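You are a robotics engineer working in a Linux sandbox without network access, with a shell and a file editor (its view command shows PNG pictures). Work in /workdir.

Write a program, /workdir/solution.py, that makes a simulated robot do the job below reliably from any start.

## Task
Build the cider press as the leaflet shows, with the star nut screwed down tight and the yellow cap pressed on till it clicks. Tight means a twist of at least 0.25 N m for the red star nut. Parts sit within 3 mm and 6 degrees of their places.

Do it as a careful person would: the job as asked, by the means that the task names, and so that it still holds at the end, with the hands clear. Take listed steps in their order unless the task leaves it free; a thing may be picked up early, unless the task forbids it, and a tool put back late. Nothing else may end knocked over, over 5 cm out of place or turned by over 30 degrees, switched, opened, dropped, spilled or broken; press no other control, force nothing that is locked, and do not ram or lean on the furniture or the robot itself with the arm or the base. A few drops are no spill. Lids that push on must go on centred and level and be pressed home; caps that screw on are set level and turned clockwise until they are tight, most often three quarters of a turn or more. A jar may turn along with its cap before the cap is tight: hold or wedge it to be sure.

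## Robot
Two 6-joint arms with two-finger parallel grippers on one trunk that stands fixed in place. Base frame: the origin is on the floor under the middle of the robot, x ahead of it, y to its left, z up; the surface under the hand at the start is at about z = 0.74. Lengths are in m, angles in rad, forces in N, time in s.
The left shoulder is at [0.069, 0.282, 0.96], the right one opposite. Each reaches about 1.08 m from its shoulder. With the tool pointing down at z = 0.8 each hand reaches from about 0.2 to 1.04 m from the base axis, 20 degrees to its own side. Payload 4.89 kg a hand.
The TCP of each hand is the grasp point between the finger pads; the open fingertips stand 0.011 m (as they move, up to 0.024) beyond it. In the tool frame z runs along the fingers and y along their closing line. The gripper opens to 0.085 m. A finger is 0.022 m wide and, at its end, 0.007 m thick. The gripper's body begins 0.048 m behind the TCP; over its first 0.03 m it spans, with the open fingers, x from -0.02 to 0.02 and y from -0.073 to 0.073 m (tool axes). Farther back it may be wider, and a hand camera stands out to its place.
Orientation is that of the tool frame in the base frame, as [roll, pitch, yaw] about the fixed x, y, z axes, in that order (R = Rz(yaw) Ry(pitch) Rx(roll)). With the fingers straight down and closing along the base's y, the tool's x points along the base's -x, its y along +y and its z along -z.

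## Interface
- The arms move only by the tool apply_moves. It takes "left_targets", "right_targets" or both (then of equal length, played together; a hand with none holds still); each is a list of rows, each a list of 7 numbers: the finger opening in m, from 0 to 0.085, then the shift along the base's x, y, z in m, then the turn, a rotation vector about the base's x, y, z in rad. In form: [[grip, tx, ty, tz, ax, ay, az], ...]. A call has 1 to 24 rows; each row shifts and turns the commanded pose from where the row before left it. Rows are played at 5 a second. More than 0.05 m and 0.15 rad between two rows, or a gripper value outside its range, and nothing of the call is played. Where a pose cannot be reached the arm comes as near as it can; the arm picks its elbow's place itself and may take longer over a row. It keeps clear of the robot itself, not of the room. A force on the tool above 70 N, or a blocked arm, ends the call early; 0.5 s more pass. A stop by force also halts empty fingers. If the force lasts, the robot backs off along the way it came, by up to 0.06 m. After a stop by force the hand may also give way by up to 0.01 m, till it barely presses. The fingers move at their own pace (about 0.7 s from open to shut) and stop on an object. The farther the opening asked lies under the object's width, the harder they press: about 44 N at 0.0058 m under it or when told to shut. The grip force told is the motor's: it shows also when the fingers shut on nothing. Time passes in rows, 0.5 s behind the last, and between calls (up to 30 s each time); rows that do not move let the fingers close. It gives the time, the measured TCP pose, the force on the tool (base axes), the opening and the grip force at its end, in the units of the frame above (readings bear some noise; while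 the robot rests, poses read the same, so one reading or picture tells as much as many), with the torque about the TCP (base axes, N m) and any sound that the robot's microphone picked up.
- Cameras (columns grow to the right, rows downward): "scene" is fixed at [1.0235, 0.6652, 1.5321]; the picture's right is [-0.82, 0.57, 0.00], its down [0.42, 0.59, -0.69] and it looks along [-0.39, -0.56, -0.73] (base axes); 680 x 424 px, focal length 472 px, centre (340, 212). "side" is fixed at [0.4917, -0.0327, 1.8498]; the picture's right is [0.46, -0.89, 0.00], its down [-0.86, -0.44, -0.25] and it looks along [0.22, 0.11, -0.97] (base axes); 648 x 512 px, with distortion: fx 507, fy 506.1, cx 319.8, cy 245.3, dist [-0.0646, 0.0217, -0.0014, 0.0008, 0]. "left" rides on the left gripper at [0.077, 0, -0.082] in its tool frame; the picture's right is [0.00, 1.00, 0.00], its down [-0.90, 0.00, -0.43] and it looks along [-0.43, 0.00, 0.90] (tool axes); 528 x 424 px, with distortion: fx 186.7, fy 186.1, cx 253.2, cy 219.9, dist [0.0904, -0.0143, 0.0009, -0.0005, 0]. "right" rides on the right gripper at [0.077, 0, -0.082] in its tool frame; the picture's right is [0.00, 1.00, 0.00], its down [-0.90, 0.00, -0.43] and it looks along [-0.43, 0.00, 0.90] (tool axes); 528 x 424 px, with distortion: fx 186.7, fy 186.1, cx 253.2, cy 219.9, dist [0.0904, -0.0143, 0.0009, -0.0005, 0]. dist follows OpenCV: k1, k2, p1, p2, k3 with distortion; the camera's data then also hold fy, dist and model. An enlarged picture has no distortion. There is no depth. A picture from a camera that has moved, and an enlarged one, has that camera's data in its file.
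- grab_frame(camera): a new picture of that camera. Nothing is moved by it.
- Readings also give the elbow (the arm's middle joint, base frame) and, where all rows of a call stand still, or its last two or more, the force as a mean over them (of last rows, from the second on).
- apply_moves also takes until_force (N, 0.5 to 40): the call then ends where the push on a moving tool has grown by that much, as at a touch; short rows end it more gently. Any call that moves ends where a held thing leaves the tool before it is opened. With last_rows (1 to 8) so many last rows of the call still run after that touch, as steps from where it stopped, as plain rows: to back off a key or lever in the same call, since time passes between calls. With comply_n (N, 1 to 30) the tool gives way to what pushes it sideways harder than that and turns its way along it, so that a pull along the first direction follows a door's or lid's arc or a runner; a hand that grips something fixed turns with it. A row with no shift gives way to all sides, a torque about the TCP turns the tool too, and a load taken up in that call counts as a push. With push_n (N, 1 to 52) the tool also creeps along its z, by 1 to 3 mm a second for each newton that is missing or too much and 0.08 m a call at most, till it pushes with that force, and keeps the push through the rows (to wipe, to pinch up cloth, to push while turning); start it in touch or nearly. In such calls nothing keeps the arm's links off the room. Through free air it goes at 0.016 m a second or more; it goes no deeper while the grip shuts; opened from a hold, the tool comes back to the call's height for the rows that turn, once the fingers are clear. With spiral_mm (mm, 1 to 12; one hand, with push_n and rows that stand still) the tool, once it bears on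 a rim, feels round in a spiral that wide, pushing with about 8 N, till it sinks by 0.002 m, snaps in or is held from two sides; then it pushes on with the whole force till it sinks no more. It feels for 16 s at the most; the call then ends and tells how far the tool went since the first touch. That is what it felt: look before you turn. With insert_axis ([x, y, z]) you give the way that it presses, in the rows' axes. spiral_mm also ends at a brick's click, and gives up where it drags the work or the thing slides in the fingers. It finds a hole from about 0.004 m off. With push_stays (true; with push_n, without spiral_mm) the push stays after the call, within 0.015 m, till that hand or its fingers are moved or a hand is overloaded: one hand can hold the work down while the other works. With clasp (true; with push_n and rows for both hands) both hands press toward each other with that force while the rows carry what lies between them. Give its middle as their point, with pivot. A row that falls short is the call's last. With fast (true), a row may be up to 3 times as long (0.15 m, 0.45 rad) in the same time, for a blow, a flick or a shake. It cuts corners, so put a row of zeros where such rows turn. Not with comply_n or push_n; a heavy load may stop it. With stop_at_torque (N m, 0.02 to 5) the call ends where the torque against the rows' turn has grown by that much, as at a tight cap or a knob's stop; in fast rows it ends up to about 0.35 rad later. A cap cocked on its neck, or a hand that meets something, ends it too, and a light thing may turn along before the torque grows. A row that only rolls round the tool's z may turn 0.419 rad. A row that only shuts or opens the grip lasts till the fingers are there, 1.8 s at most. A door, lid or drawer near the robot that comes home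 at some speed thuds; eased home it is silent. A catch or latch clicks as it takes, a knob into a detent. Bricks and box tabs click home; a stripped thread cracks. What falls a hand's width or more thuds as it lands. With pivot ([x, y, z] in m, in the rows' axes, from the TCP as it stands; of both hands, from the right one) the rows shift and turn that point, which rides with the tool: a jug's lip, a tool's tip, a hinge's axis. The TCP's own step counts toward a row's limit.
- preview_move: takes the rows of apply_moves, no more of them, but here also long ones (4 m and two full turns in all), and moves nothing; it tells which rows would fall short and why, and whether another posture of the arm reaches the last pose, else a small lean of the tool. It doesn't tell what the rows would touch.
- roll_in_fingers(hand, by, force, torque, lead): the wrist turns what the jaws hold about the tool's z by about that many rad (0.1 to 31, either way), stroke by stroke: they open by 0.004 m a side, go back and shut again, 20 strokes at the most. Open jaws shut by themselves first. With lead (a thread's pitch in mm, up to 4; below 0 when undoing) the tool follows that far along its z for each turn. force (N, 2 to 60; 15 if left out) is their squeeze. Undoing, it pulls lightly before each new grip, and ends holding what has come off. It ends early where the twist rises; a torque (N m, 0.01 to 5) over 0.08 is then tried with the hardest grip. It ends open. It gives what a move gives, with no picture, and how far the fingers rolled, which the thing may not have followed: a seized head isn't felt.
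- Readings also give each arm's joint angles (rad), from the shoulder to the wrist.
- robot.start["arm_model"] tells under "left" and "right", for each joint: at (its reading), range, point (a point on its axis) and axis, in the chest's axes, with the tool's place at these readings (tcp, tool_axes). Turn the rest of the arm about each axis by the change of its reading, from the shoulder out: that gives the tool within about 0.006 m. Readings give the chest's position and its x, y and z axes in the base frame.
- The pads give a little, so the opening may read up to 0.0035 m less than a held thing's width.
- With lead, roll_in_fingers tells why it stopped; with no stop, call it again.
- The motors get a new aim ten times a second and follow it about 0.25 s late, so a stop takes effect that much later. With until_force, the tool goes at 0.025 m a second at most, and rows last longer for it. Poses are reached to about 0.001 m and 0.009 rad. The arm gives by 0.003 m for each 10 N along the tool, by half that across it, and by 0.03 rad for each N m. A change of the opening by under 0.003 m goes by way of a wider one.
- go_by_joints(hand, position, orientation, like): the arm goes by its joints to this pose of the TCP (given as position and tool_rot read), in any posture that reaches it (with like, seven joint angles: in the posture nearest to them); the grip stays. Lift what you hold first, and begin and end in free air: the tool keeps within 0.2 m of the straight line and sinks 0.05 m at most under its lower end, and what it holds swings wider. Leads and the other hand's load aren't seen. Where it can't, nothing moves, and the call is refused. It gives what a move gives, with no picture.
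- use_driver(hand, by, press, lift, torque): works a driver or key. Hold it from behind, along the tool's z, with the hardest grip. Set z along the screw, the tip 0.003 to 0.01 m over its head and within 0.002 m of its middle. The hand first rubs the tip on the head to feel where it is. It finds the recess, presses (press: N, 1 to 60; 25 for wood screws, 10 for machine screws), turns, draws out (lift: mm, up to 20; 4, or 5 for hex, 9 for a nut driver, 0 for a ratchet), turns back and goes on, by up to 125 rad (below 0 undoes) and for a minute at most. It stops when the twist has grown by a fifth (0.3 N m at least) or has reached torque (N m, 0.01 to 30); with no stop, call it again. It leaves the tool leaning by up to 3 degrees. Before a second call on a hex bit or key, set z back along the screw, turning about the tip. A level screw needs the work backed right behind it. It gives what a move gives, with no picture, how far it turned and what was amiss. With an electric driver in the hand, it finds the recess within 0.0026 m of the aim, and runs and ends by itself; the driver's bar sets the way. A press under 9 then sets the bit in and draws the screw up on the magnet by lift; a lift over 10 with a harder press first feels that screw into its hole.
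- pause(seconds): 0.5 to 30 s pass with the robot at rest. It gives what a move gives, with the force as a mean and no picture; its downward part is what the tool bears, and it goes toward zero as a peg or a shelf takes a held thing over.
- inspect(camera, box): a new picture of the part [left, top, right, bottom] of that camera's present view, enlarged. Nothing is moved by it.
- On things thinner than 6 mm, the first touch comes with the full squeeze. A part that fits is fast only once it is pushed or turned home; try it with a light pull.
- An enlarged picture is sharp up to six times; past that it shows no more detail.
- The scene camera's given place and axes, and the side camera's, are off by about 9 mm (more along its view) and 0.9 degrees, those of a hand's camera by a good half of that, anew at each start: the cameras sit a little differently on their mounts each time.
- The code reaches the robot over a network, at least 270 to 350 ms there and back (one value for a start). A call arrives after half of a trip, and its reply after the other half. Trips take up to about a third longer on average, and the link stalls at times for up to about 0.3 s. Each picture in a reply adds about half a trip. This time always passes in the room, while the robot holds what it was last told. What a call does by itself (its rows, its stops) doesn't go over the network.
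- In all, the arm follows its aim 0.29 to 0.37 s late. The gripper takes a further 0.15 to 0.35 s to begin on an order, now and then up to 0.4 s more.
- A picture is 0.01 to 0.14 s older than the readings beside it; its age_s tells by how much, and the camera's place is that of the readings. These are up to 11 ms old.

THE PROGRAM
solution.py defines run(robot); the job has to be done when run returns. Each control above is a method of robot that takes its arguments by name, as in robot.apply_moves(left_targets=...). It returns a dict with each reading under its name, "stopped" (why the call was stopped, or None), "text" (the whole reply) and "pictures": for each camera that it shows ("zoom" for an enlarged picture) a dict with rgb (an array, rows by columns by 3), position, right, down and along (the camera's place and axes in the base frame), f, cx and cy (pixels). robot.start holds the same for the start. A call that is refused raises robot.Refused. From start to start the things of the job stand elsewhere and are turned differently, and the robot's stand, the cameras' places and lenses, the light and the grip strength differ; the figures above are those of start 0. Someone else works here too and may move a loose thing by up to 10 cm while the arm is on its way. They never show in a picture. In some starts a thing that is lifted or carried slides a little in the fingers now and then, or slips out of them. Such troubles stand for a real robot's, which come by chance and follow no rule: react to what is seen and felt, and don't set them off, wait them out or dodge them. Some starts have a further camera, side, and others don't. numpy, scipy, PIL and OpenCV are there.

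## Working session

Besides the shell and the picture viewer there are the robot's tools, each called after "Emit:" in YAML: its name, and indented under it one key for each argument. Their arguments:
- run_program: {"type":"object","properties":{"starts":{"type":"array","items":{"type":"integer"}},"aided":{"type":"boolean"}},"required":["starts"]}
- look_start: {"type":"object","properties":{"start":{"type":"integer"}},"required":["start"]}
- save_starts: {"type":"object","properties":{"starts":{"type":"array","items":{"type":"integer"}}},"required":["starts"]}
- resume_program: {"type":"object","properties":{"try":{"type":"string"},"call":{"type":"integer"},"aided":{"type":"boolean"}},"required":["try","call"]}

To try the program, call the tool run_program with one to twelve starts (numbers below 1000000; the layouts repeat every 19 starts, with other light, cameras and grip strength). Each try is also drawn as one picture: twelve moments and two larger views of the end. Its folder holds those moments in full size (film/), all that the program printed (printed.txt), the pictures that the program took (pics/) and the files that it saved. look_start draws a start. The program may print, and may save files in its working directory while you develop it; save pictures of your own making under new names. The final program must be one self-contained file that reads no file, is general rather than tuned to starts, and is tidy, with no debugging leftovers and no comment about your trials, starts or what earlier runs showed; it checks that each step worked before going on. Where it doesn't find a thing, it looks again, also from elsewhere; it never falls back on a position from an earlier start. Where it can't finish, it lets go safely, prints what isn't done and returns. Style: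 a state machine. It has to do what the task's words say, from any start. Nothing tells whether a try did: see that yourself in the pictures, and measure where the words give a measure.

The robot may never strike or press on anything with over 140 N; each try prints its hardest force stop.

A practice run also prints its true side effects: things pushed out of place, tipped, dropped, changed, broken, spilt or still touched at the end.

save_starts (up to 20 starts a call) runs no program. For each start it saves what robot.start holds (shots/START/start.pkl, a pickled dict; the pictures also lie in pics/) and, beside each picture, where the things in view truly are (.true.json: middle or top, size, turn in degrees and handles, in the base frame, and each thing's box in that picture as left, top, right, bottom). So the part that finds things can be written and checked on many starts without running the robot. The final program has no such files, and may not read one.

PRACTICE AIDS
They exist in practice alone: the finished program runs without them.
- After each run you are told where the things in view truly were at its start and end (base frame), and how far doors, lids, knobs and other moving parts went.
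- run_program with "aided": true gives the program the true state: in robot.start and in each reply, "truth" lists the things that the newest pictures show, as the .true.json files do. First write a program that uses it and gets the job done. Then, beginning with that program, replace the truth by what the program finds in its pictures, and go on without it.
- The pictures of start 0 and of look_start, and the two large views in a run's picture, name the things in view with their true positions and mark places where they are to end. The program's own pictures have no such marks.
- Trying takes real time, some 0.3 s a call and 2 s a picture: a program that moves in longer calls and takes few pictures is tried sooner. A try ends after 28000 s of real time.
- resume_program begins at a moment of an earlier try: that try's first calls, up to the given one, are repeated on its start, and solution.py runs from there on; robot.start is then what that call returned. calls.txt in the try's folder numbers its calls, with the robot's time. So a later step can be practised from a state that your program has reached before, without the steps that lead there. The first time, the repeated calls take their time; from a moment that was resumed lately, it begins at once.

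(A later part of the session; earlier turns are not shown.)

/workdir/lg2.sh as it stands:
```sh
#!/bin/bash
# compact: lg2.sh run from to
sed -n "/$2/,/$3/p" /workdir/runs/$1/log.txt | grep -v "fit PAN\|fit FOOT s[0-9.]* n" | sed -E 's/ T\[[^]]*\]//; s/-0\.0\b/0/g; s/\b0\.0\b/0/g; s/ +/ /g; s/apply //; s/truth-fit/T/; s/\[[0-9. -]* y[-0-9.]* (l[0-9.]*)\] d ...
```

```bash
cd /workdir && ./lg2.sh 020_start8 '== pick yellow cap' 'star nut' 190 | grep "LOCATE\|PRINT\|^==\|INDUCED\|heard\|tilt" | grep -v "== audit\|== recover" | head -50; echo; ./lg2.sh 020_start10 '== take_stock' 'pressing plate' 190 | grep -v " g85 " | grep -v "plan detour none\|== audit\|misplacement\|== recover\|plan drag none" | head -75
```

```text
== pick yellow cap #191 cpu119
 left tilt 0 w20 early 1.0
== place yellow cap #198 cpu119
 INDUCED DROP at row 7
 #199 l n12 g27 sum(5.5 -102.2 227.8 | 0 0 -15.0) -> [ 805.8 395.4 1027.1] y-154.6 w28.0 gf0 F[ 0.6 -0.4 -0.4] heard: thud
PRINT yellow cap: induced drop
== find yellow cap #202 cpu119
 #210 LOCATE10 CAP cpu4 s0.80 n199 [799.8 469.9 749.2 y-8.2 l10.9] s0.78 n190 [800.4 469.6 749.0 y58.2 l0.0] s0.78 n182 [799.6 469.7 749.1 y-8.1 l8.1]
 #219 LOCATE11 CAP cpu6 s0.73 n260 [798.7 470.5 749.0 y127.3 l0.0] s0.73 n262 [799.3 470.1 749.0 y-9.9 l0.0] s0.72 n259 [799.2 470.5 749.0 y-5.3 l0.0]
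== pick yellow cap #219 cpu133
 left tilt 15 w20 early 1.0
== place yellow cap #226 cpu134
 INDUCED DROP at row 12
 #227 l n17 g28 sum(-31.0 -294.7 224.4 | 6.0 -1.4 53.7) -> [ 767.1 180.6 1024.9] y140.9 w28.2 gf0 F[-1.3 0.2 -0.8] heard: thud, thud
PRINT yellow cap: induced drop
== find yellow cap #230 cpu135
 #238 LOCATE12 CAP cpu1 s0.07 n131 [736.9 92.8 946.3 y0.2 l10.7] s0.05 n138 [733.5 93.5 953.0 y147.5 l8.0] s0.01 n33 [795.0 468.1 749.0 y-92.2 l0.0]
 #251 LOCATE13 CAP cpu1 s0.26 n46 [730.5 87.3 954.4 y-18.8 l15.3] s0.20 n69 [734.0 83.5 943.9 y70.6 l8.0] s0.11 n64 [730.2 85.8 962.5 y-100.8 l15.1]
 #260 LOCATE14 CAP cpu1 s0.10 n278 [715.9 -744.8 749.0 y5.0 l0.0]
 #270 LOCATE15 CAP cpu1 s0.05 n228 [737.8 84.7 942.4 y123.5 l9.6] s0.05 n271 [731.5 84.0 949.0 y-26.3 l1.1] s0.05 n256 [741.3 86.7 948.4 y-11.2 l4.5]
 #279 LOCATE16 CAP cpu1 s0.03 n127 [793.1 462.7 754.0 y18.8 l5.3] s0.00 n0 [734.5 88.0 955.2 y-151.7 l0.0] s0.00 n0 [734.5 88.0 965.2 y-151.7 l0.0]
 #288 LOCATE17 CAP cpu1 s0.06 n49 [732.0 90.1 941.2 y20.5 l14.2] s0.04 n17 [794.2 467.2 741.8 y-70.8 l9.5] s0.00 n0 [734.5 88.0 955.2 y-151.7 l0.0]
 #298 LOCATE18 CAP cpu1 s0.29 n208 [591.6 -225.0 749.0 y5.5 l0.0]
PRINT yellow cap: it is not in sight
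== find yellow cap #298 cpu161
 #308 LOCATE19 CAP cpu1 s0.08 n131 [736.8 93.1 946.1 y-23.8 l8.6] s0.04 n139 [735.8 93.7 956.1 y-138.7 l9.4] s0.01 n36 [794.4 469.0 749.0 y-92.4 l0.0]
 #321 LOCATE20 CAP cpu2 s0.25 n46 [731.1 93.2 955.9 y-33.1 l4.2] s0.11 n42 [732.9 88.9 941.5 y2.3 l9.1] s0.06 n69 [738.6 92.3 966.7 y166.6 l13.4]
 #330 LOCATE21 CAP cpu1 s0.11 n274 [716.2 -744.4 749.0 y9.4 l0.0]
 #339 LOCATE22 CAP cpu1 s0.05 n132 [793.7 462.4 754.3 y17.7 l6.2] s0.00 n0 [734.6 88.6 956.4 y-146.4 l0.1] s0.00 n0 [734.6 88.6 966.4 y-146.4 l0.1]
 #348 LOCATE23 CAP cpu1 s0.04 n21 [793.7 467.5 742.0 y-66.1 l9.6] s0.00 n0 [734.6 88.6 956.4 y-146.4 l0.1] s0.00 n0 [734.6 88.6 966.4 y-146.4 l0.1]
 #357 LOCATE24 CAP cpu1 s0.00 n247 [733.7 290.8 749.0 y-0.1 l0.0]
PRINT yellow cap: it is not in sight
== find yellow cap #357 cpu186
 #366 LOCATE25 CAP cpu1 s0.07 n134 [736.8 92.6 946.6 y20.9 l8.9] s0.04 n139 [736.0 93.5 956.1 y-139.6 l10.2] s0.01 n35 [794.9 469.4 749.0 y-92.2 l0.0]
 #379 LOCATE26 CAP cpu1 s0.19 n60 [735.3 90.9 943.1 y-136.3 l2.5] s0.15 n63 [728.8 89.3 953.3 y-36.2 l9.9] s0.07 n63 [736.4 87.0 967.4 y-47.7 l10.2]
 #388 LOCATE27 CAP cpu1 s0.01 n195 [887.0 359.7 748.2 y-13.9 l10.1]
 #397 LOCATE28 CAP cpu1 s0.03 n128 [791.2 463.9 749.0 y-92.1 l0.0] s0.00 n0 [734.6 88.6 956.4 y-146.4 l0.1] s0.00 n0 [734.6 88.6 966.4 y-146.4 l0.1]
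 #406 LOCATE29 CAP cpu1 s0.04 n19 [794.1 467.3 741.9 y-75.7 l7.6] s0.00 n0 [734.6 88.6 956.4 y-146.4 l0.1] s0.00 n0 [734.6 88.6 966.4 y-146.4 l0.1]
PRINT yellow cap: it is not in sight
PRINT yellow cap ABANDONED
== pick star nut #406 cpu205

== take_stock #32 cpu14
[('PAN', '[659.9 65.3 739.9 y-89.8 l0.1]'), ('RACK', '[750.3 360.6 740.0 y79.9 l0.0]'), ('LEAFLET', '[842.0 -208.0 740.0 y-3.4 l0.0]'), ('STRAINER', '[443.2 -335.2 740.0 y0 l0.0]'), ('FOOT',
['(0.7 5.4 2.8 | -0.3 0.4 0)', '(4.4 3.2 -0.3 | -0.1 0.1 0.4)']
== pick strainer #32 cpu30
 plan strainer 
 right tilt 0 w12 early 0
 #33 r n15 g26 sum(-216.5 -400.7 -178.0 | 0.2 -0.2 68.2) -> [ 442.2 -337.2 832.2] y179.8 w25.8 gf0 F[-0.2 0.7 0.9] 
 #34 fit STRAINER s0.87 n145 l0.0 d(0.8 -0.1 -0.3 | 0 0 0) 
 #35 r n1 g26 sum(1.8 1.9 -18.9 | -0.1 -0.1 0.2) -> [ 443.6 -335.1 813. ] y-179.7 w25.8 gf0 F[0.2 0.2 0. ] 
 #36 r n1 g26 sum(0 0 -27.0 | 0 0 0) uf8 -> [ 444.7 -335.7 786.6] y-179.7 w25.8 gf0 F[ 0.2 0. -0.4] 
 #37 r n1 g0 sum(0 0 0 | 0 0 0) -> [ 444.5 -335.7 786.6] y-179.7 w0.0 gf20 F[ 0.6 0.7 -0.1] 
PRINT strainer: the fingers did not close on it
 #38 r n1 g12 sum(0 0 0 | 0 0 0) -> [ 444.5 -335.7 786.6] y-179.7 w11.9 gf0 F[-0.3 -0.1 0. ] 
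 #39 r n5 g12 sum(0 0 50.0 | 0 0 0) -> [ 444.6 -334.8 837. ] y-179.7 w11.9 gf0 F[-1.5 -0.4 0.6] 
== find strainer #39 cpu32
 #47 LOCATE0 STRAINER cpu4 s0.66 n556 [478.5 -373.3 756.8 y142.6 l0.0] s0.50 n463 [477.6 -372.8 745.3 y-30.8 l167.1] s0.47 n567 [478.4 -376.6 755.8 y53.0 l35.7]
== pick strainer #47 cpu37
 plan strainer 
 right tilt -15 w12 early 0
 #48 r n22 g26 sum(14.7 3.7 -116.9 | -33.1 27.9 -130.3) -> [ 482.2 -375.4 833. ] y162.6 w26.2 gf0 F[ 0.3 -0.5 -1.3] 
 #49 fit STRAINER s0.82 n122 l0.0 d(0.7 -0.7 0.2 | 0 0 0) 
 #50 r n1 g26 sum(0.9 0.2 -17.2 | 0 -0.1 0) -> [ 483.8 -374.5 816.2] y162.6 w26.2 gf0 F[ 0.2 0. -0.6] 
 #51 r n1 g26 sum(0 0 -27.0 | 0 0 0) uf8 -> [ 483. -374.7 789.4] y162.6 w26.2 gf0 F[-0.2 0.3 -0.1] 
 #52 r n1 g0 sum(0 0 0 | 0 0 0) -> [ 483. -374.7 789.4] y162.6 w11.6 gf24 F[ 0.1 0.3 -0.3] 
 #53 r n4 g0 sum(0 0 30.0 | 0 0 0) -> [ 483.7 -374.6 819.8] y162.6 w11.6 gf24 F[ 0.2 -0.2 -0.6] 
== place strainer #53 cpu39
 INDUCED DROP at row 12
 #54 r n17 g20 sum(101.6 343.0 106.3 | 0.1 0 38.7) -> [586.7 -29.3 925.7] y-158.8 w20.2 gf0 F[ 0.7 -0.4 0.2] heard: thud
 #55 r n1 g0 sum(0 0 0 | 0 0 0) -> [586.8 -29.5 925.7] y-158.8 w0.0 gf19 F[-0.1 0.5 0. ] 
PRINT strainer: induced drop
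 #56 r n1 g12 sum(0 0 0 | 0 0 0) -> [586.8 -29.5 925.7] y-158.8 w11.8 gf0 F[ 0.3 -0.9 -0.1] 
 #57 r n5 g12 sum(0 0 50.0 | 0 0 0) -> [585.4 -31.9 975.8] y-158.8 w11.8 gf0 F[-0.5 0.4 0.3] 
== find strainer #57 cpu40
 #65 LOCATE1 STRAINER cpu6 s0.72 n557 [588.5 -21.6 755.7 y-87.6 l66.9] s0.72 n550 [588.6 -21.6 755.6 y-87.5 l66.2] s0.71 n550 [588.5 -21.6 755.6 y-87.4 l66.4]
 #59 fit STRAINER s0.67 n105 l0.0 d(5.9 0.5 -0.1 | 0 0 0) 
 #65 fit STRAINER s0.57 n30 l0.0 d(0.6 4.0 -0.8 | 0 0 0) 
 #65 fit STRAINER s0.40 n46 l0.0 d(-4.6 9.8 1.2 | 0 0 0) 
 #61 fit STRAINER s0.32 n20 l0.0 d(1.5 -2.9 -0.2 | 0 0 0) 
 #63 fit STRAINER s0.00 n0 l0.0 d(0 0 0 | 0 0 0) 
 #74 LOCATE2 STRAINER cpu6 s0.69 n535 [589.1 -21.5 755.8 y-86.3 l65.5] s0.68 n536 [589.1 -21.5 755.8 y-86.2 l65.5] s0.68 n529 [589.1 -21.6 755.9 y-86.2 l65.5]
== pick strainer #74 cpu56
 plan strainer none
 plan drag 
 right tilt 37 w0 early 0
 #75 r n18 g0 sum(-47.0 17.2 -121.4 | -18.8 -6.1 -105.4) -> [584.6 -28.5 828.6] y-135.1 w0.3 gf19 F[-0.1 0.5 -0.6] 
 #76 fit STRAINER s0.79 n120 l65.1 d(-0.9 -0.1 0.7 | 0.3 0 0) 
 #77 r n1 g0 sum(-0.7 0.4 -18.4 | 0.2 -0.1 0.1) -> [583.9 -28.1 810.3] y-135.1 w0.3 gf20 F[0.7 0. 0. ] 
== drag strainer #77 cpu65
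 #78 r n9 g0 sum(0 0 -36.0 | 0 0 0) uf3 -> [583.8 -28.2 789.1] y-135.1 w0.3 gf19 F[ 0. -0.5 0.5] row 4 : FORCE 
 #79 r n15 g0 sum(-54.6 23.0 0 | 0 0 0) {'push_n': 5} -> [530.6 -5.9 763.9] y-135.1 w0.3 gf19 F[ 0.2 -0.6 1.9] 
PRINT strainer: it had to be drawn into the open
 #80 r n1 g12 sum(0 0 0 | 0 0 0) -> [529.7 -5.3 764.3] y-135.1 w11.8 gf0 F[-1.3 0.9 3.5] 
 #81 r n5 g12 sum(0 0 50.0 | 0 0 0) -> [530.3 -5.5 812.8] y-135.1 w12.0 gf0 F[ 0. 0.1 -0.3] 
== find strainer #81 cpu65
 #82 r n24 g12 sum(-130.3 -674.5 347.2 | -0.4 0.3 -73.5) -> [ 400.2 -680.7 1160.6] y151.6 w12.0 gf0 F[0.3 0.1 0.9] 
 #91 LOCATE3 STRAINER cpu5 s0.57 n558 [588.5 -22.1 755.6 y-87.6 l66.9] s0.44 n562 [587.4 -26.2 759.0 y-37.0 l13.6] s0.41 n562 [588.5 -22.0 755.6 y-87.0 l66.7]
== pick strainer #91 cpu71
 plan strainer none
 plan drag 
 right tilt 39 w0 early 0
 #94 r n13 g0 sum(241.6 277.2 -156.6 | 0.2 -0.2 39.9) -> [ 643.2 -402.1 1004.2] y-169.0 w0.2 gf19 F[-0.6 0.7 0.1] 
 #95 r n13 g0 sum(-56.8 378.0 -174.2 | 0.2 0 33.4) -> [584.8 -24.3 828.7] y-135.3 w0.2 gf19 F[-0.2 0.4 -0.1] 
 #96 fit STRAINER s0.80 n128 l65.9 d(-0.1 0.3 1.3 | 1.0 -0.1 1.0) 
 #97 r n1 g0 sum(0.3 -1.4 -15.5 | 0.8 0 1.3) -> [584.5 -25.5 813.8] y-134.1 w0.2 gf19 F[0.3 0.4 0.8] 
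== drag strainer #97 cpu79
 #98 r n9 g0 sum(0 0 -36.0 | 0 0 0) uf3 -> [585. -25.9 788.8] y-134.1 w0.2 gf19 F[0. 0.2 1.6] row 7 : FORCE 
 #99 r n15 g0 sum(-55.3 22.7 0 | 0 0 0) {'push_n': 5} -> [529.8 -2.9 765.9] y-134.1 w0.2 gf19 F[-0.3 -0.3 -0.7] 
PRINT strainer: it had to be drawn into the open
 #100 r n1 g12 sum(0 0 0 | 0 0 0) -> [529.9 -3.1 765.8] y-134.1 w12.0 gf0 F[0. 0.5 0.1] 
 #101 r n5 g12 sum(0 0 50.0 | 0 0 0) -> [529.1 -3.5 816.1] y-134.1 w12.0 gf0 F[ 0.3 -0.6 -0.5] 
== find strainer #101 cpu79
 #102 r n24 g12 sum(-129.1 -676.5 343.9 | -0.8 0.5 -74.5) -> [ 401.3 -679.9 1158. ] y151.4 w12.0 gf0 F[-0.3 0.6 0.2] 
 #111 LOCATE4 STRAINER cpu4 s0.68 n484 [581.3 -11.6 751.5 y-77.0 l110.8] s0.68 n489 [581.3 -11.6 751.5 y-77.3 l110.9] s0.42 n481 [578.9 -15.4 750.6 y-80.8 l120.6]
== pick strainer #111 cpu85
 plan strainer none
```

View /workdir/runs/020_start8/film.png

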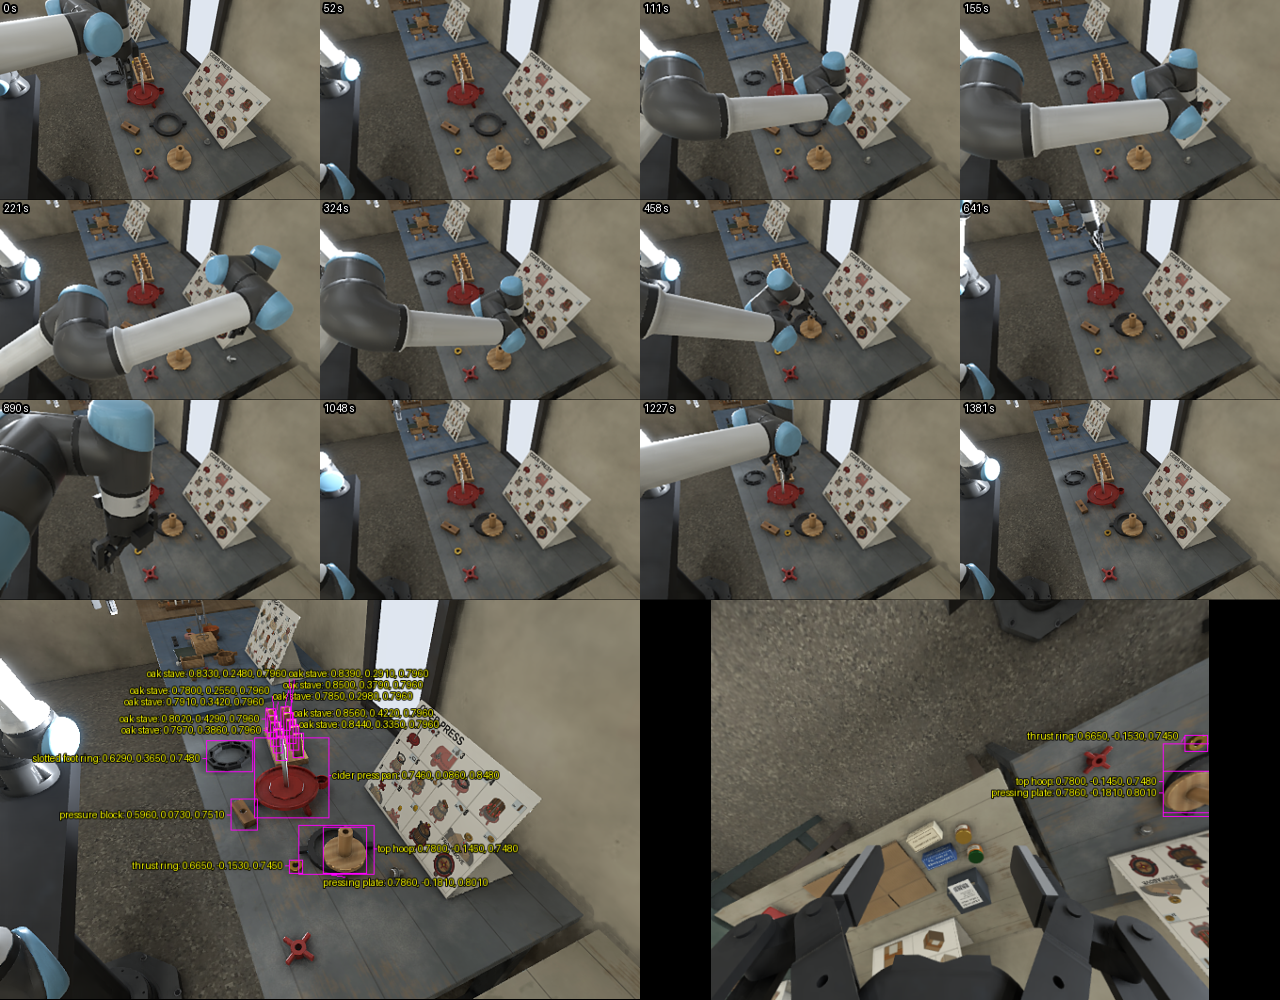

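```bash
cd /workdir && ./lg2.sh 020_start10 '#111 LOCATE4' 'ABANDONED' 170 | grep -v " g85 \|plan detour none\|== audit\|misplacement\|== recover\|plan drag none" | head -14; echo; ./lg2.sh 020_start10 '== pick yellow cap' '== pick star nut' 130 | grep "LOCATE\|PRINT\|== put_down\|== drag\|tilt\|height" | head -50; echo;  ./lg2.sh 020_start10 '== find star nut' 'ABANDONED' 190 | grep -v " g85 sum.*| [-0-9.]* [-0-9.]* -\?[0-9][0-9]\|plan detour none\|== audit\|misplacement\|== recover\|plan drag none" | head -40
```

```text
 #111 LOCATE4 STRAINER cpu4 s0.68 n484 [581.3 -11.6 751.5 y-77.0 l110.8] s0.68 n489 [581.3 -11.6 751.5 y-77.3 l110.9] s0.42 n481 [578.9 -15.4 750.6 y-80.8 l120.6]
== pick strainer #111 cpu85
 plan strainer none
 plan detour 
 right tilt -16 w36 early 0
 #114 r n17 g42 sum(236.9 486.8 -7.3 | -12.1 -33.0 36.0) -> [ 637.4 -192.2 1151.1] y-172.8 w42.8 gf0 F[-0.5 0.5 0.1] 
 #115 r n17 g42 sum(-66.7 178.3 -334.2 | 7.5 -9.3 10.4) -> [571.1 -13.7 818.5] y-167.9 w42.8 gf0 F[-0.2 0.4 0.2] 
 #116 fit STRAINER s0.82 n126 l111.1 d(-1.0 0.3 0.4 | -0.2 0 0.6) 
 #117 r n1 g42 sum(-0.4 -1.0 -19.3 | -0.2 -0.1 0.5) -> [568.8 -13.6 804.1] y-167.6 w44.2 gf2 F[-4.2 -0.4 9.7] 
 #118 r n1 g42 sum(0 0 -27.0 | 0 0 0) uf8 -> [567.8 -14.7 798.5] y-166.9 w43.7 gf0 F[-4.1 -1.9 -3.5] row 1 : FORCE 
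PRINT strainer: the fingers met something on their way down
 #119 r n5 g42 sum(0 0 50.0 | 0 0 0) -> [569.4 -15. 849.4] y-167.1 w42.6 gf0 F[ 0.6 -0.6 0. ] 
PRINT strainer ABANDONED

 left tilt 0 w20 early 1.0
PRINT yellow cap: induced drop
 #191 LOCATE9 CAP cpu4 s0.88 n265 [662.3 130.2 794.5 y165.2 l2.5] s0.87 n271 [662.3 130.3 794.4 y28.2 l2.0] s0.84 n263 [662.3 130.
 #200 LOCATE10 CAP cpu5 s0.86 n273 [661.9 130.0 793.5 y75.5 l4.2] s0.83 n271 [661.9 130.1 793.5 y-21.2 l3.0] s0.83 n265 [661.9 130
 left tilt 30 w20 early 1.0
PRINT yellow cap: induced drop
 #219 LOCATE11 CAP cpu6 s0.86 n267 [664.8 131.5 793.7 y30.5 l2.4] s0.85 n270 [664.9 131.5 793.7 y40.9 l2.1] s0.85 n271 [664.8 131.
 #228 LOCATE12 CAP cpu5 s0.81 n270 [664.5 131.5 793.7 y-103.5 l1.2] s0.80 n272 [664.5 131.5 793.6 y139.2 l2.6] s0.80 n265 [664.6 1
 left tilt 15 w20 early 1.0
PRINT yellow cap: induced drop
 #247 LOCATE13 CAP cpu4 s0.84 n277 [701.4 133.0 793.8 y-149.5 l177.3] s0.84 n269 [701.3 133.2 793.7 y-108.5 l175.2] s0.83 n279 [70
 #256 LOCATE14 CAP cpu5 s0.75 n255 [700.7 133.4 797.8 y162.8 l2.6] s0.74 n259 [700.7 133.4 797.8 y161.8 l1.8] s0.71 n250 [700.5 13
 left tilt 3 w0 early 0
== drag yellow cap #259 cpu205
PRINT yellow cap: it had to be drawn into the open
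 #272 LOCATE15 CAP cpu5 s0.80 n268 [708.2 116.6 797.7 y38.5 l3.0] s0.78 n273 [708.2 116.7 797.9 y66.4 l2.4] s0.76 n278 [708.3 116.
 left tilt -30 w20 early 1.0
PRINT yellow cap: induced drop
 #290 LOCATE16 CAP cpu5 s0.70 n219 [686.9 -6.8 795.1 y-78.9 l99.3] s0.67 n218 [687.2 -6.8 795.3 y-74.7 l95.5] s0.67 n218 [686.9 -6
 #301 LOCATE17 CAP cpu6 s0.63 n272 [687.9 -6.6 795.5 y-81.3 l97.9] s0.63 n277 [687.9 -6.6 795.6 y-78.8 l96.1] s0.62 n274 [688.0 -6
 right tilt -26 w20 early 0
== put_down yellow cap #308 cpu237
 height 2.2 off (-1.0 1.5 2.2 | 0 -0.2 0.1)
 #327 LOCATE18 CAP cpu4 s0.60 n297 [494.0 161.4 750.9 y158.2 l92.8] s0.59 n296 [493.9 161.4 750.9 y158.9 l92.8] s0.59 n297 [494.0 
 right tilt -77 w20 early 0
== put_down yellow cap #335 cpu254
 height 2.4 off (0.6 0.3 2.4 | 0.1 0.1 0)
 #352 LOCATE19 CAP cpu4 s0.85 n265 [491.9 165.1 749.0 y45.5 l0.0] s0.84 n274 [492.0 165.1 749.0 y125.2 l0.0] s0.83 n265 [491.8 165
PRINT yellow cap UPRIGHT [491.9 165.1 740.0 y45.5 l0.0]

== find star nut #363 cpu261
 #371 LOCATE20 NUT cpu8 s0.77 n1029 [598.7 -80.7 751.4 y122.0 l179.0] s0.77 n1025 [598.7 -80.7 751.4 y-150.2 l178.8] s0.77 n1022 [598.7 -80.7 751.4 y130.9 l178.8]
 #371 fit NUT s0.58 n250 l0.0 d(-0.2 1.4 -2.0 | 0 0 -2.0) 
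 #367 fit NUT s0.00 n0 l0.0 d(-5.2 -2.3 -1.7 | 0 0 0.8) 
 #367 fit NUT s0.00 n0 l0.0 d(0 0 0 | 0 0 0) 
 #367 fit NUT s0.00 n0 l0.0 d(-15.7 2.0 -1.2 | 0 0 0.8) 
 #367 fit NUT s0.00 n0 l0.0 d(-19.1 -9.6 -8.5 | 0 0 0.9) 
 #380 LOCATE21 NUT cpu10 s0.63 n1058 [599.0 -81.1 751.7 y106.7 l179.2] s0.63 n1058 [599.1 -81.1 751.7 y-163.3 l179.1] s0.63 n1058 [599.1 -81.1 751.7 y-73.1 l179.2]
== pick star nut #380 cpu282
 plan star nut none
 plan detour 
 right tilt -40 w10 early 0
 #381 r n11 g24 sum(-38.0 -11.2 -131.0 | 24.5 12.3 -49.2) -> [ 601.8 -120.9 814.8] y-83.5 w23.8 gf0 F[0.9 0.9 0.2] 
 #382 fit NUT s0.63 n230 l179.9 d(0 1.6 -0.8 | -0.1 0.7 0.2) 
 #383 r n1 g24 sum(0.8 3.0 -19.6 | -0.3 0.8 -0.1) -> [ 601.8 -117.6 794.3] y-84.6 w23.8 gf0 F[-0.1 -0.1 0.4] 
 #384 r n1 g24 sum(0 0 -27.0 | 0 0 0) uf8 -> [ 602.2 -117. 767.8] y-84.6 w23.8 gf0 F[-0.9 -0.3 -0.2] 
 #385 r n1 g0 sum(0 0 0 | 0 0 0) -> [ 602.1 -117.2 768. ] y-84.8 w10.2 gf24 F[-1.5 -0.8 -0.2] 
 #386 r n4 g0 sum(0 0 30.0 | 0 0 0) -> [ 603. -116.5 797.4] y-85.0 w10.2 gf24 F[ 0. 0.4 -1.6] 
== put_down star nut #386 cpu286
 #387 r n15 g0 sum(-136.3 1.8 41.7 | -67.2 18.9 -15.3) -> [ 465.8 -114.6 839.9] y-112.5 w10.2 gf24 F[ 0.1 -1.3 -1.4] 
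 #388 r n15 g0 sum(-12.4 41.8 -16.9 | -39.3 -38.2 10.4) -> [453. -73.9 823.7] y-140.6 w10.2 gf24 F[ 0.8 0.4 -1.2] 
 #389 fit NUT s0.54 p0.56 n86 l90.7 d(-0.5 -0.1 0.4 | 0.2 -0.2 0.7) 
 #389 fit NUT s0.60 p0.67 n81 l90.1 d(-0.5 0.1 2.6 | 0.1 0.5 0.6) 
 #389 fit NUT s0.58 p0.64 n83 l89.9 d(-1.1 -0.1 0.5 | 0.2 0.8 0.6) 
 #389 fit NUT s0.64 p0.68 n76 l87.9 d(-2.0 0.1 3.5 | 0 3.1 0.1) 
 #390 r n2 g0 sum(0.9 0.7 -18.4 | -0.6 0.2 0.4) -> [454.7 -72.7 805. ] y-140.1 w10.2 gf24 F[ 0.6 0.4 -1.4] 
 #391 r n12 g0 sum(0 0 -24.0 | 0 0 0) uf4 -> [454. -72.2 797.4] y-140.3 w10.2 gf24 F[-0.8 -0.4 1.3] row 6 : FORCE 
 height 0.1 off (0.2 1.1 0.2 | 0 -0.1 0.2)
 #392 r n1 g24 sum(0 0 0 | 0 0 0) -> [454. -72.2 797.4] y-140.3 w23.7 gf0 F[-0.1 -0.5 0. ] 
 #393 r n5 g24 sum(0 0 60.0 | 0 0 0) -> [454.3 -71.5 857.1] y-140.3 w23.7 gf0 F[ 0. -0.7 -0.1] 
== find star nut #393 cpu287
 #402 LOCATE22 NUT cpu6 s0.55 n952 [474.1 -92.6 770.7 y-54.7 l90.2] s0.55 n952 [474.1 -92.6 770.7 y-54.7 l90.2] s0.55 n951 [474.1 -92.6 770.7 y-54.6 l90.2]
== pick star nut #402 cpu294
 plan star nut none
 plan detour 
 left tilt 50 w10 early 0
 #405 l n20 g24 sum(176.3 -507.6 -1.2 | 34.0 15.8 -79.4) -> [ 575.3 173. 1156.4] y136.9 w24.3 gf0 F[-0.3 -0.3 -0.6] 
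 #406 l n19 g24 sum(-136.4 -273.8 -309.5 | 12.2 -9.5 -33.2) -> [440.2 -98.2 848.9] y110.8 w24.3 gf0 F[ 0.9 0.9 -0.3] 
 #407 fit NUT s0.80 n56 l89.7 d(-0.2 -0.7 -1.2 | -0.6 -0.2 1.5) 
 #408 l n1 g24 sum(-0.5 -4.4 -19.6 | -0.4 -0.6 1.3) -> [ 439.1 -103.6 828.6] y112.6 w24.3 gf0 F[-0.3 0. -1.1] 
```

View /workdir/runs/020_start10/film.png

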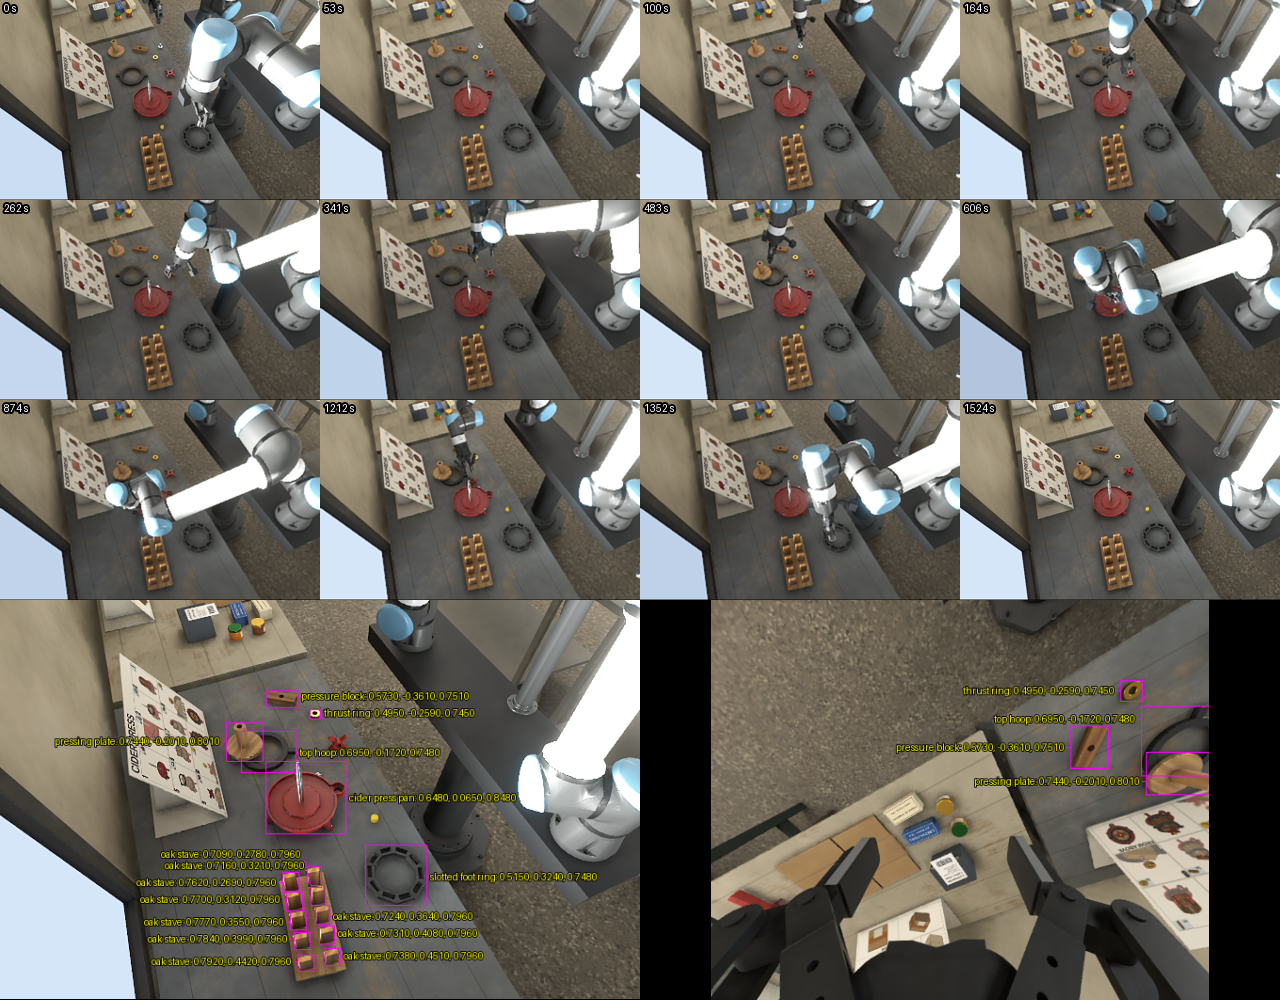

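```bash
cd /workdir && ./lg2.sh 020_start10 '#407 fit' 'ABANDONED' 190 | grep -v " g85 sum.*| [-0-9.]* [-0-9.]* -\?[0-9][0-9]\|plan detour none\|== audit\|misplacement\|== recover\|plan drag none" | head -24; ls runs/020_start10/ ; grep -n "#117\|#118\|#409\|#427" runs/020_start10/log.txt | cut -c1-260
```

```text
 #407 fit NUT s0.80 n56 l89.7 d(-0.2 -0.7 -1.2 | -0.6 -0.2 1.5) 
 #408 l n1 g24 sum(-0.5 -4.4 -19.6 | -0.4 -0.6 1.3) -> [ 439.1 -103.6 828.6] y112.6 w24.3 gf0 F[-0.3 0. -1.1] 
 #409 l n1 g24 sum(0 0 -27.0 | 0 0 0) uf8 -> [ 439.6 -103.8 825.9] y112.5 w24.3 gf0 F[0. 0.2 0.2] row 1 : FORCE 
PRINT star nut: the fingers met something on their way down
 #410 l n5 g24 sum(0 0 50.0 | 0 0 0) -> [ 440. -104.5 876.5] y112.5 w24.3 gf0 F[-0.1 -0.5 -0.8] 
== find star nut #410 cpu299
 #411 l n14 g24 sum(170.3 482.9 151.3 | -24.7 11.0 58.3) -> [ 610.9 381. 1028.9] y159.9 w24.3 gf0 F[-0.7 0.4 0.3] 
 #412 l n14 g24 sum(-210.3 301.6 132.2 | -21.1 -17.6 52.6) -> [ 399.9 679.5 1160. ] y-151.4 w24.3 gf0 F[ 0.7 -0.4 0.3] 
 #420 LOCATE23 NUT cpu5 s0.61 n951 [477.3 -93.1 771.0 y-57.0 l90.1] s0.61 n951 [477.3 -93.0 771.0 y-56.9 l90.1] s0.60 n951 [477.3 -93.1 771.0 y123.1 l90.2]
== pick star nut #420 cpu305
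 plan star nut none
 plan detour 
 left tilt 50 w10 early 0
 #423 l n15 g24 sum(224.5 -334.6 -159.2 | 24.1 16.3 -59.5) -> [624.6 346. 999.5] y153.2 w24.3 gf0 F[-0.5 -1.3 -0.3] 
 #424 l n15 g24 sum(-182.3 -445.1 -151.8 | 22.5 -11.3 -54.7) -> [442.7 -99.4 851. ] y108.8 w24.3 gf0 F[0.3 0.5 0.7] 
 #425 fit NUT s0.78 n57 l89.9 d(0.8 -0.1 -1.7 | -0.3 -0.1 -0.5) 
 #426 l n1 g24 sum(0.2 -0.6 -21.9 | -0.3 -0.2 -0.7) -> [443.7 -99.9 830.4] y107.8 w24.3 gf0 F[-0.8 -0.1 0.1] 
 #427 l n1 g24 sum(0 0 -27.0 | 0 0 0) uf8 -> [ 443.5 -100.1 826.7] y107.7 w24.3 gf0 F[-0.3 -0.1 -0.9] row 1 : FORCE 
PRINT star nut: the fingers met something on their way down
 #428 l n5 g24 sum(0 0 50.0 | 0 0 0) -> [442.9 -99.9 876.1] y107.8 w24.3 gf0 F[ 0.3 -0.1 0.2] 
PRINT star nut ABANDONED
calls.txt
film.png
fits.pkl
locs.pkl
log.txt
printed.txt
solution.py
views.pkl
192:  #117 t370 apply r n1 g42 sum(-0.4 -1.0 -19.3 | -0.2 -0.1 0.5)  -> [568.8 -13.6 804.1] y-167.6 w44.2 gf2 F[-4.2 -0.4  9.7] T[ 0.3  -0.08  0.12] 
193:  #118 t371 apply r n1 g42 sum(0.0 0.0 -27.0 | 0.0 0.0 0.0) {'until_force': 8} -> [567.8 -14.7 798.5] y-166.9 w43.7 gf0 F[-4.1 -1.9 -3.5] T[-0.13  0.04  0.1 ] row 1 : FORCE 
195:== recover strainer  #118 t371 cpu89
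624:  #409 t1288 apply l n1 g24 sum(0.0 0.0 -27.0 | 0.0 0.0 0.0) {'until_force': 8} -> [ 439.6 -103.8  825.9] y112.5 w24.3 gf0 F[0.  0.2 0.2] T[-0.03  0.03  0.04] row 1 : FORCE 
626:== recover star nut  #409 t1288 cpu299
647:  #427 t1345 apply l n1 g24 sum(0.0 0.0 -27.0 | 0.0 0.0 0.0) {'until_force': 8} -> [ 443.5 -100.1  826.7] y107.7 w24.3 gf0 F[-0.3 -0.1 -0.9] T[-0.02 -0.01  0.02] row 1 : FORCE 
649:== recover star nut  #427 t1345 cpu308
```

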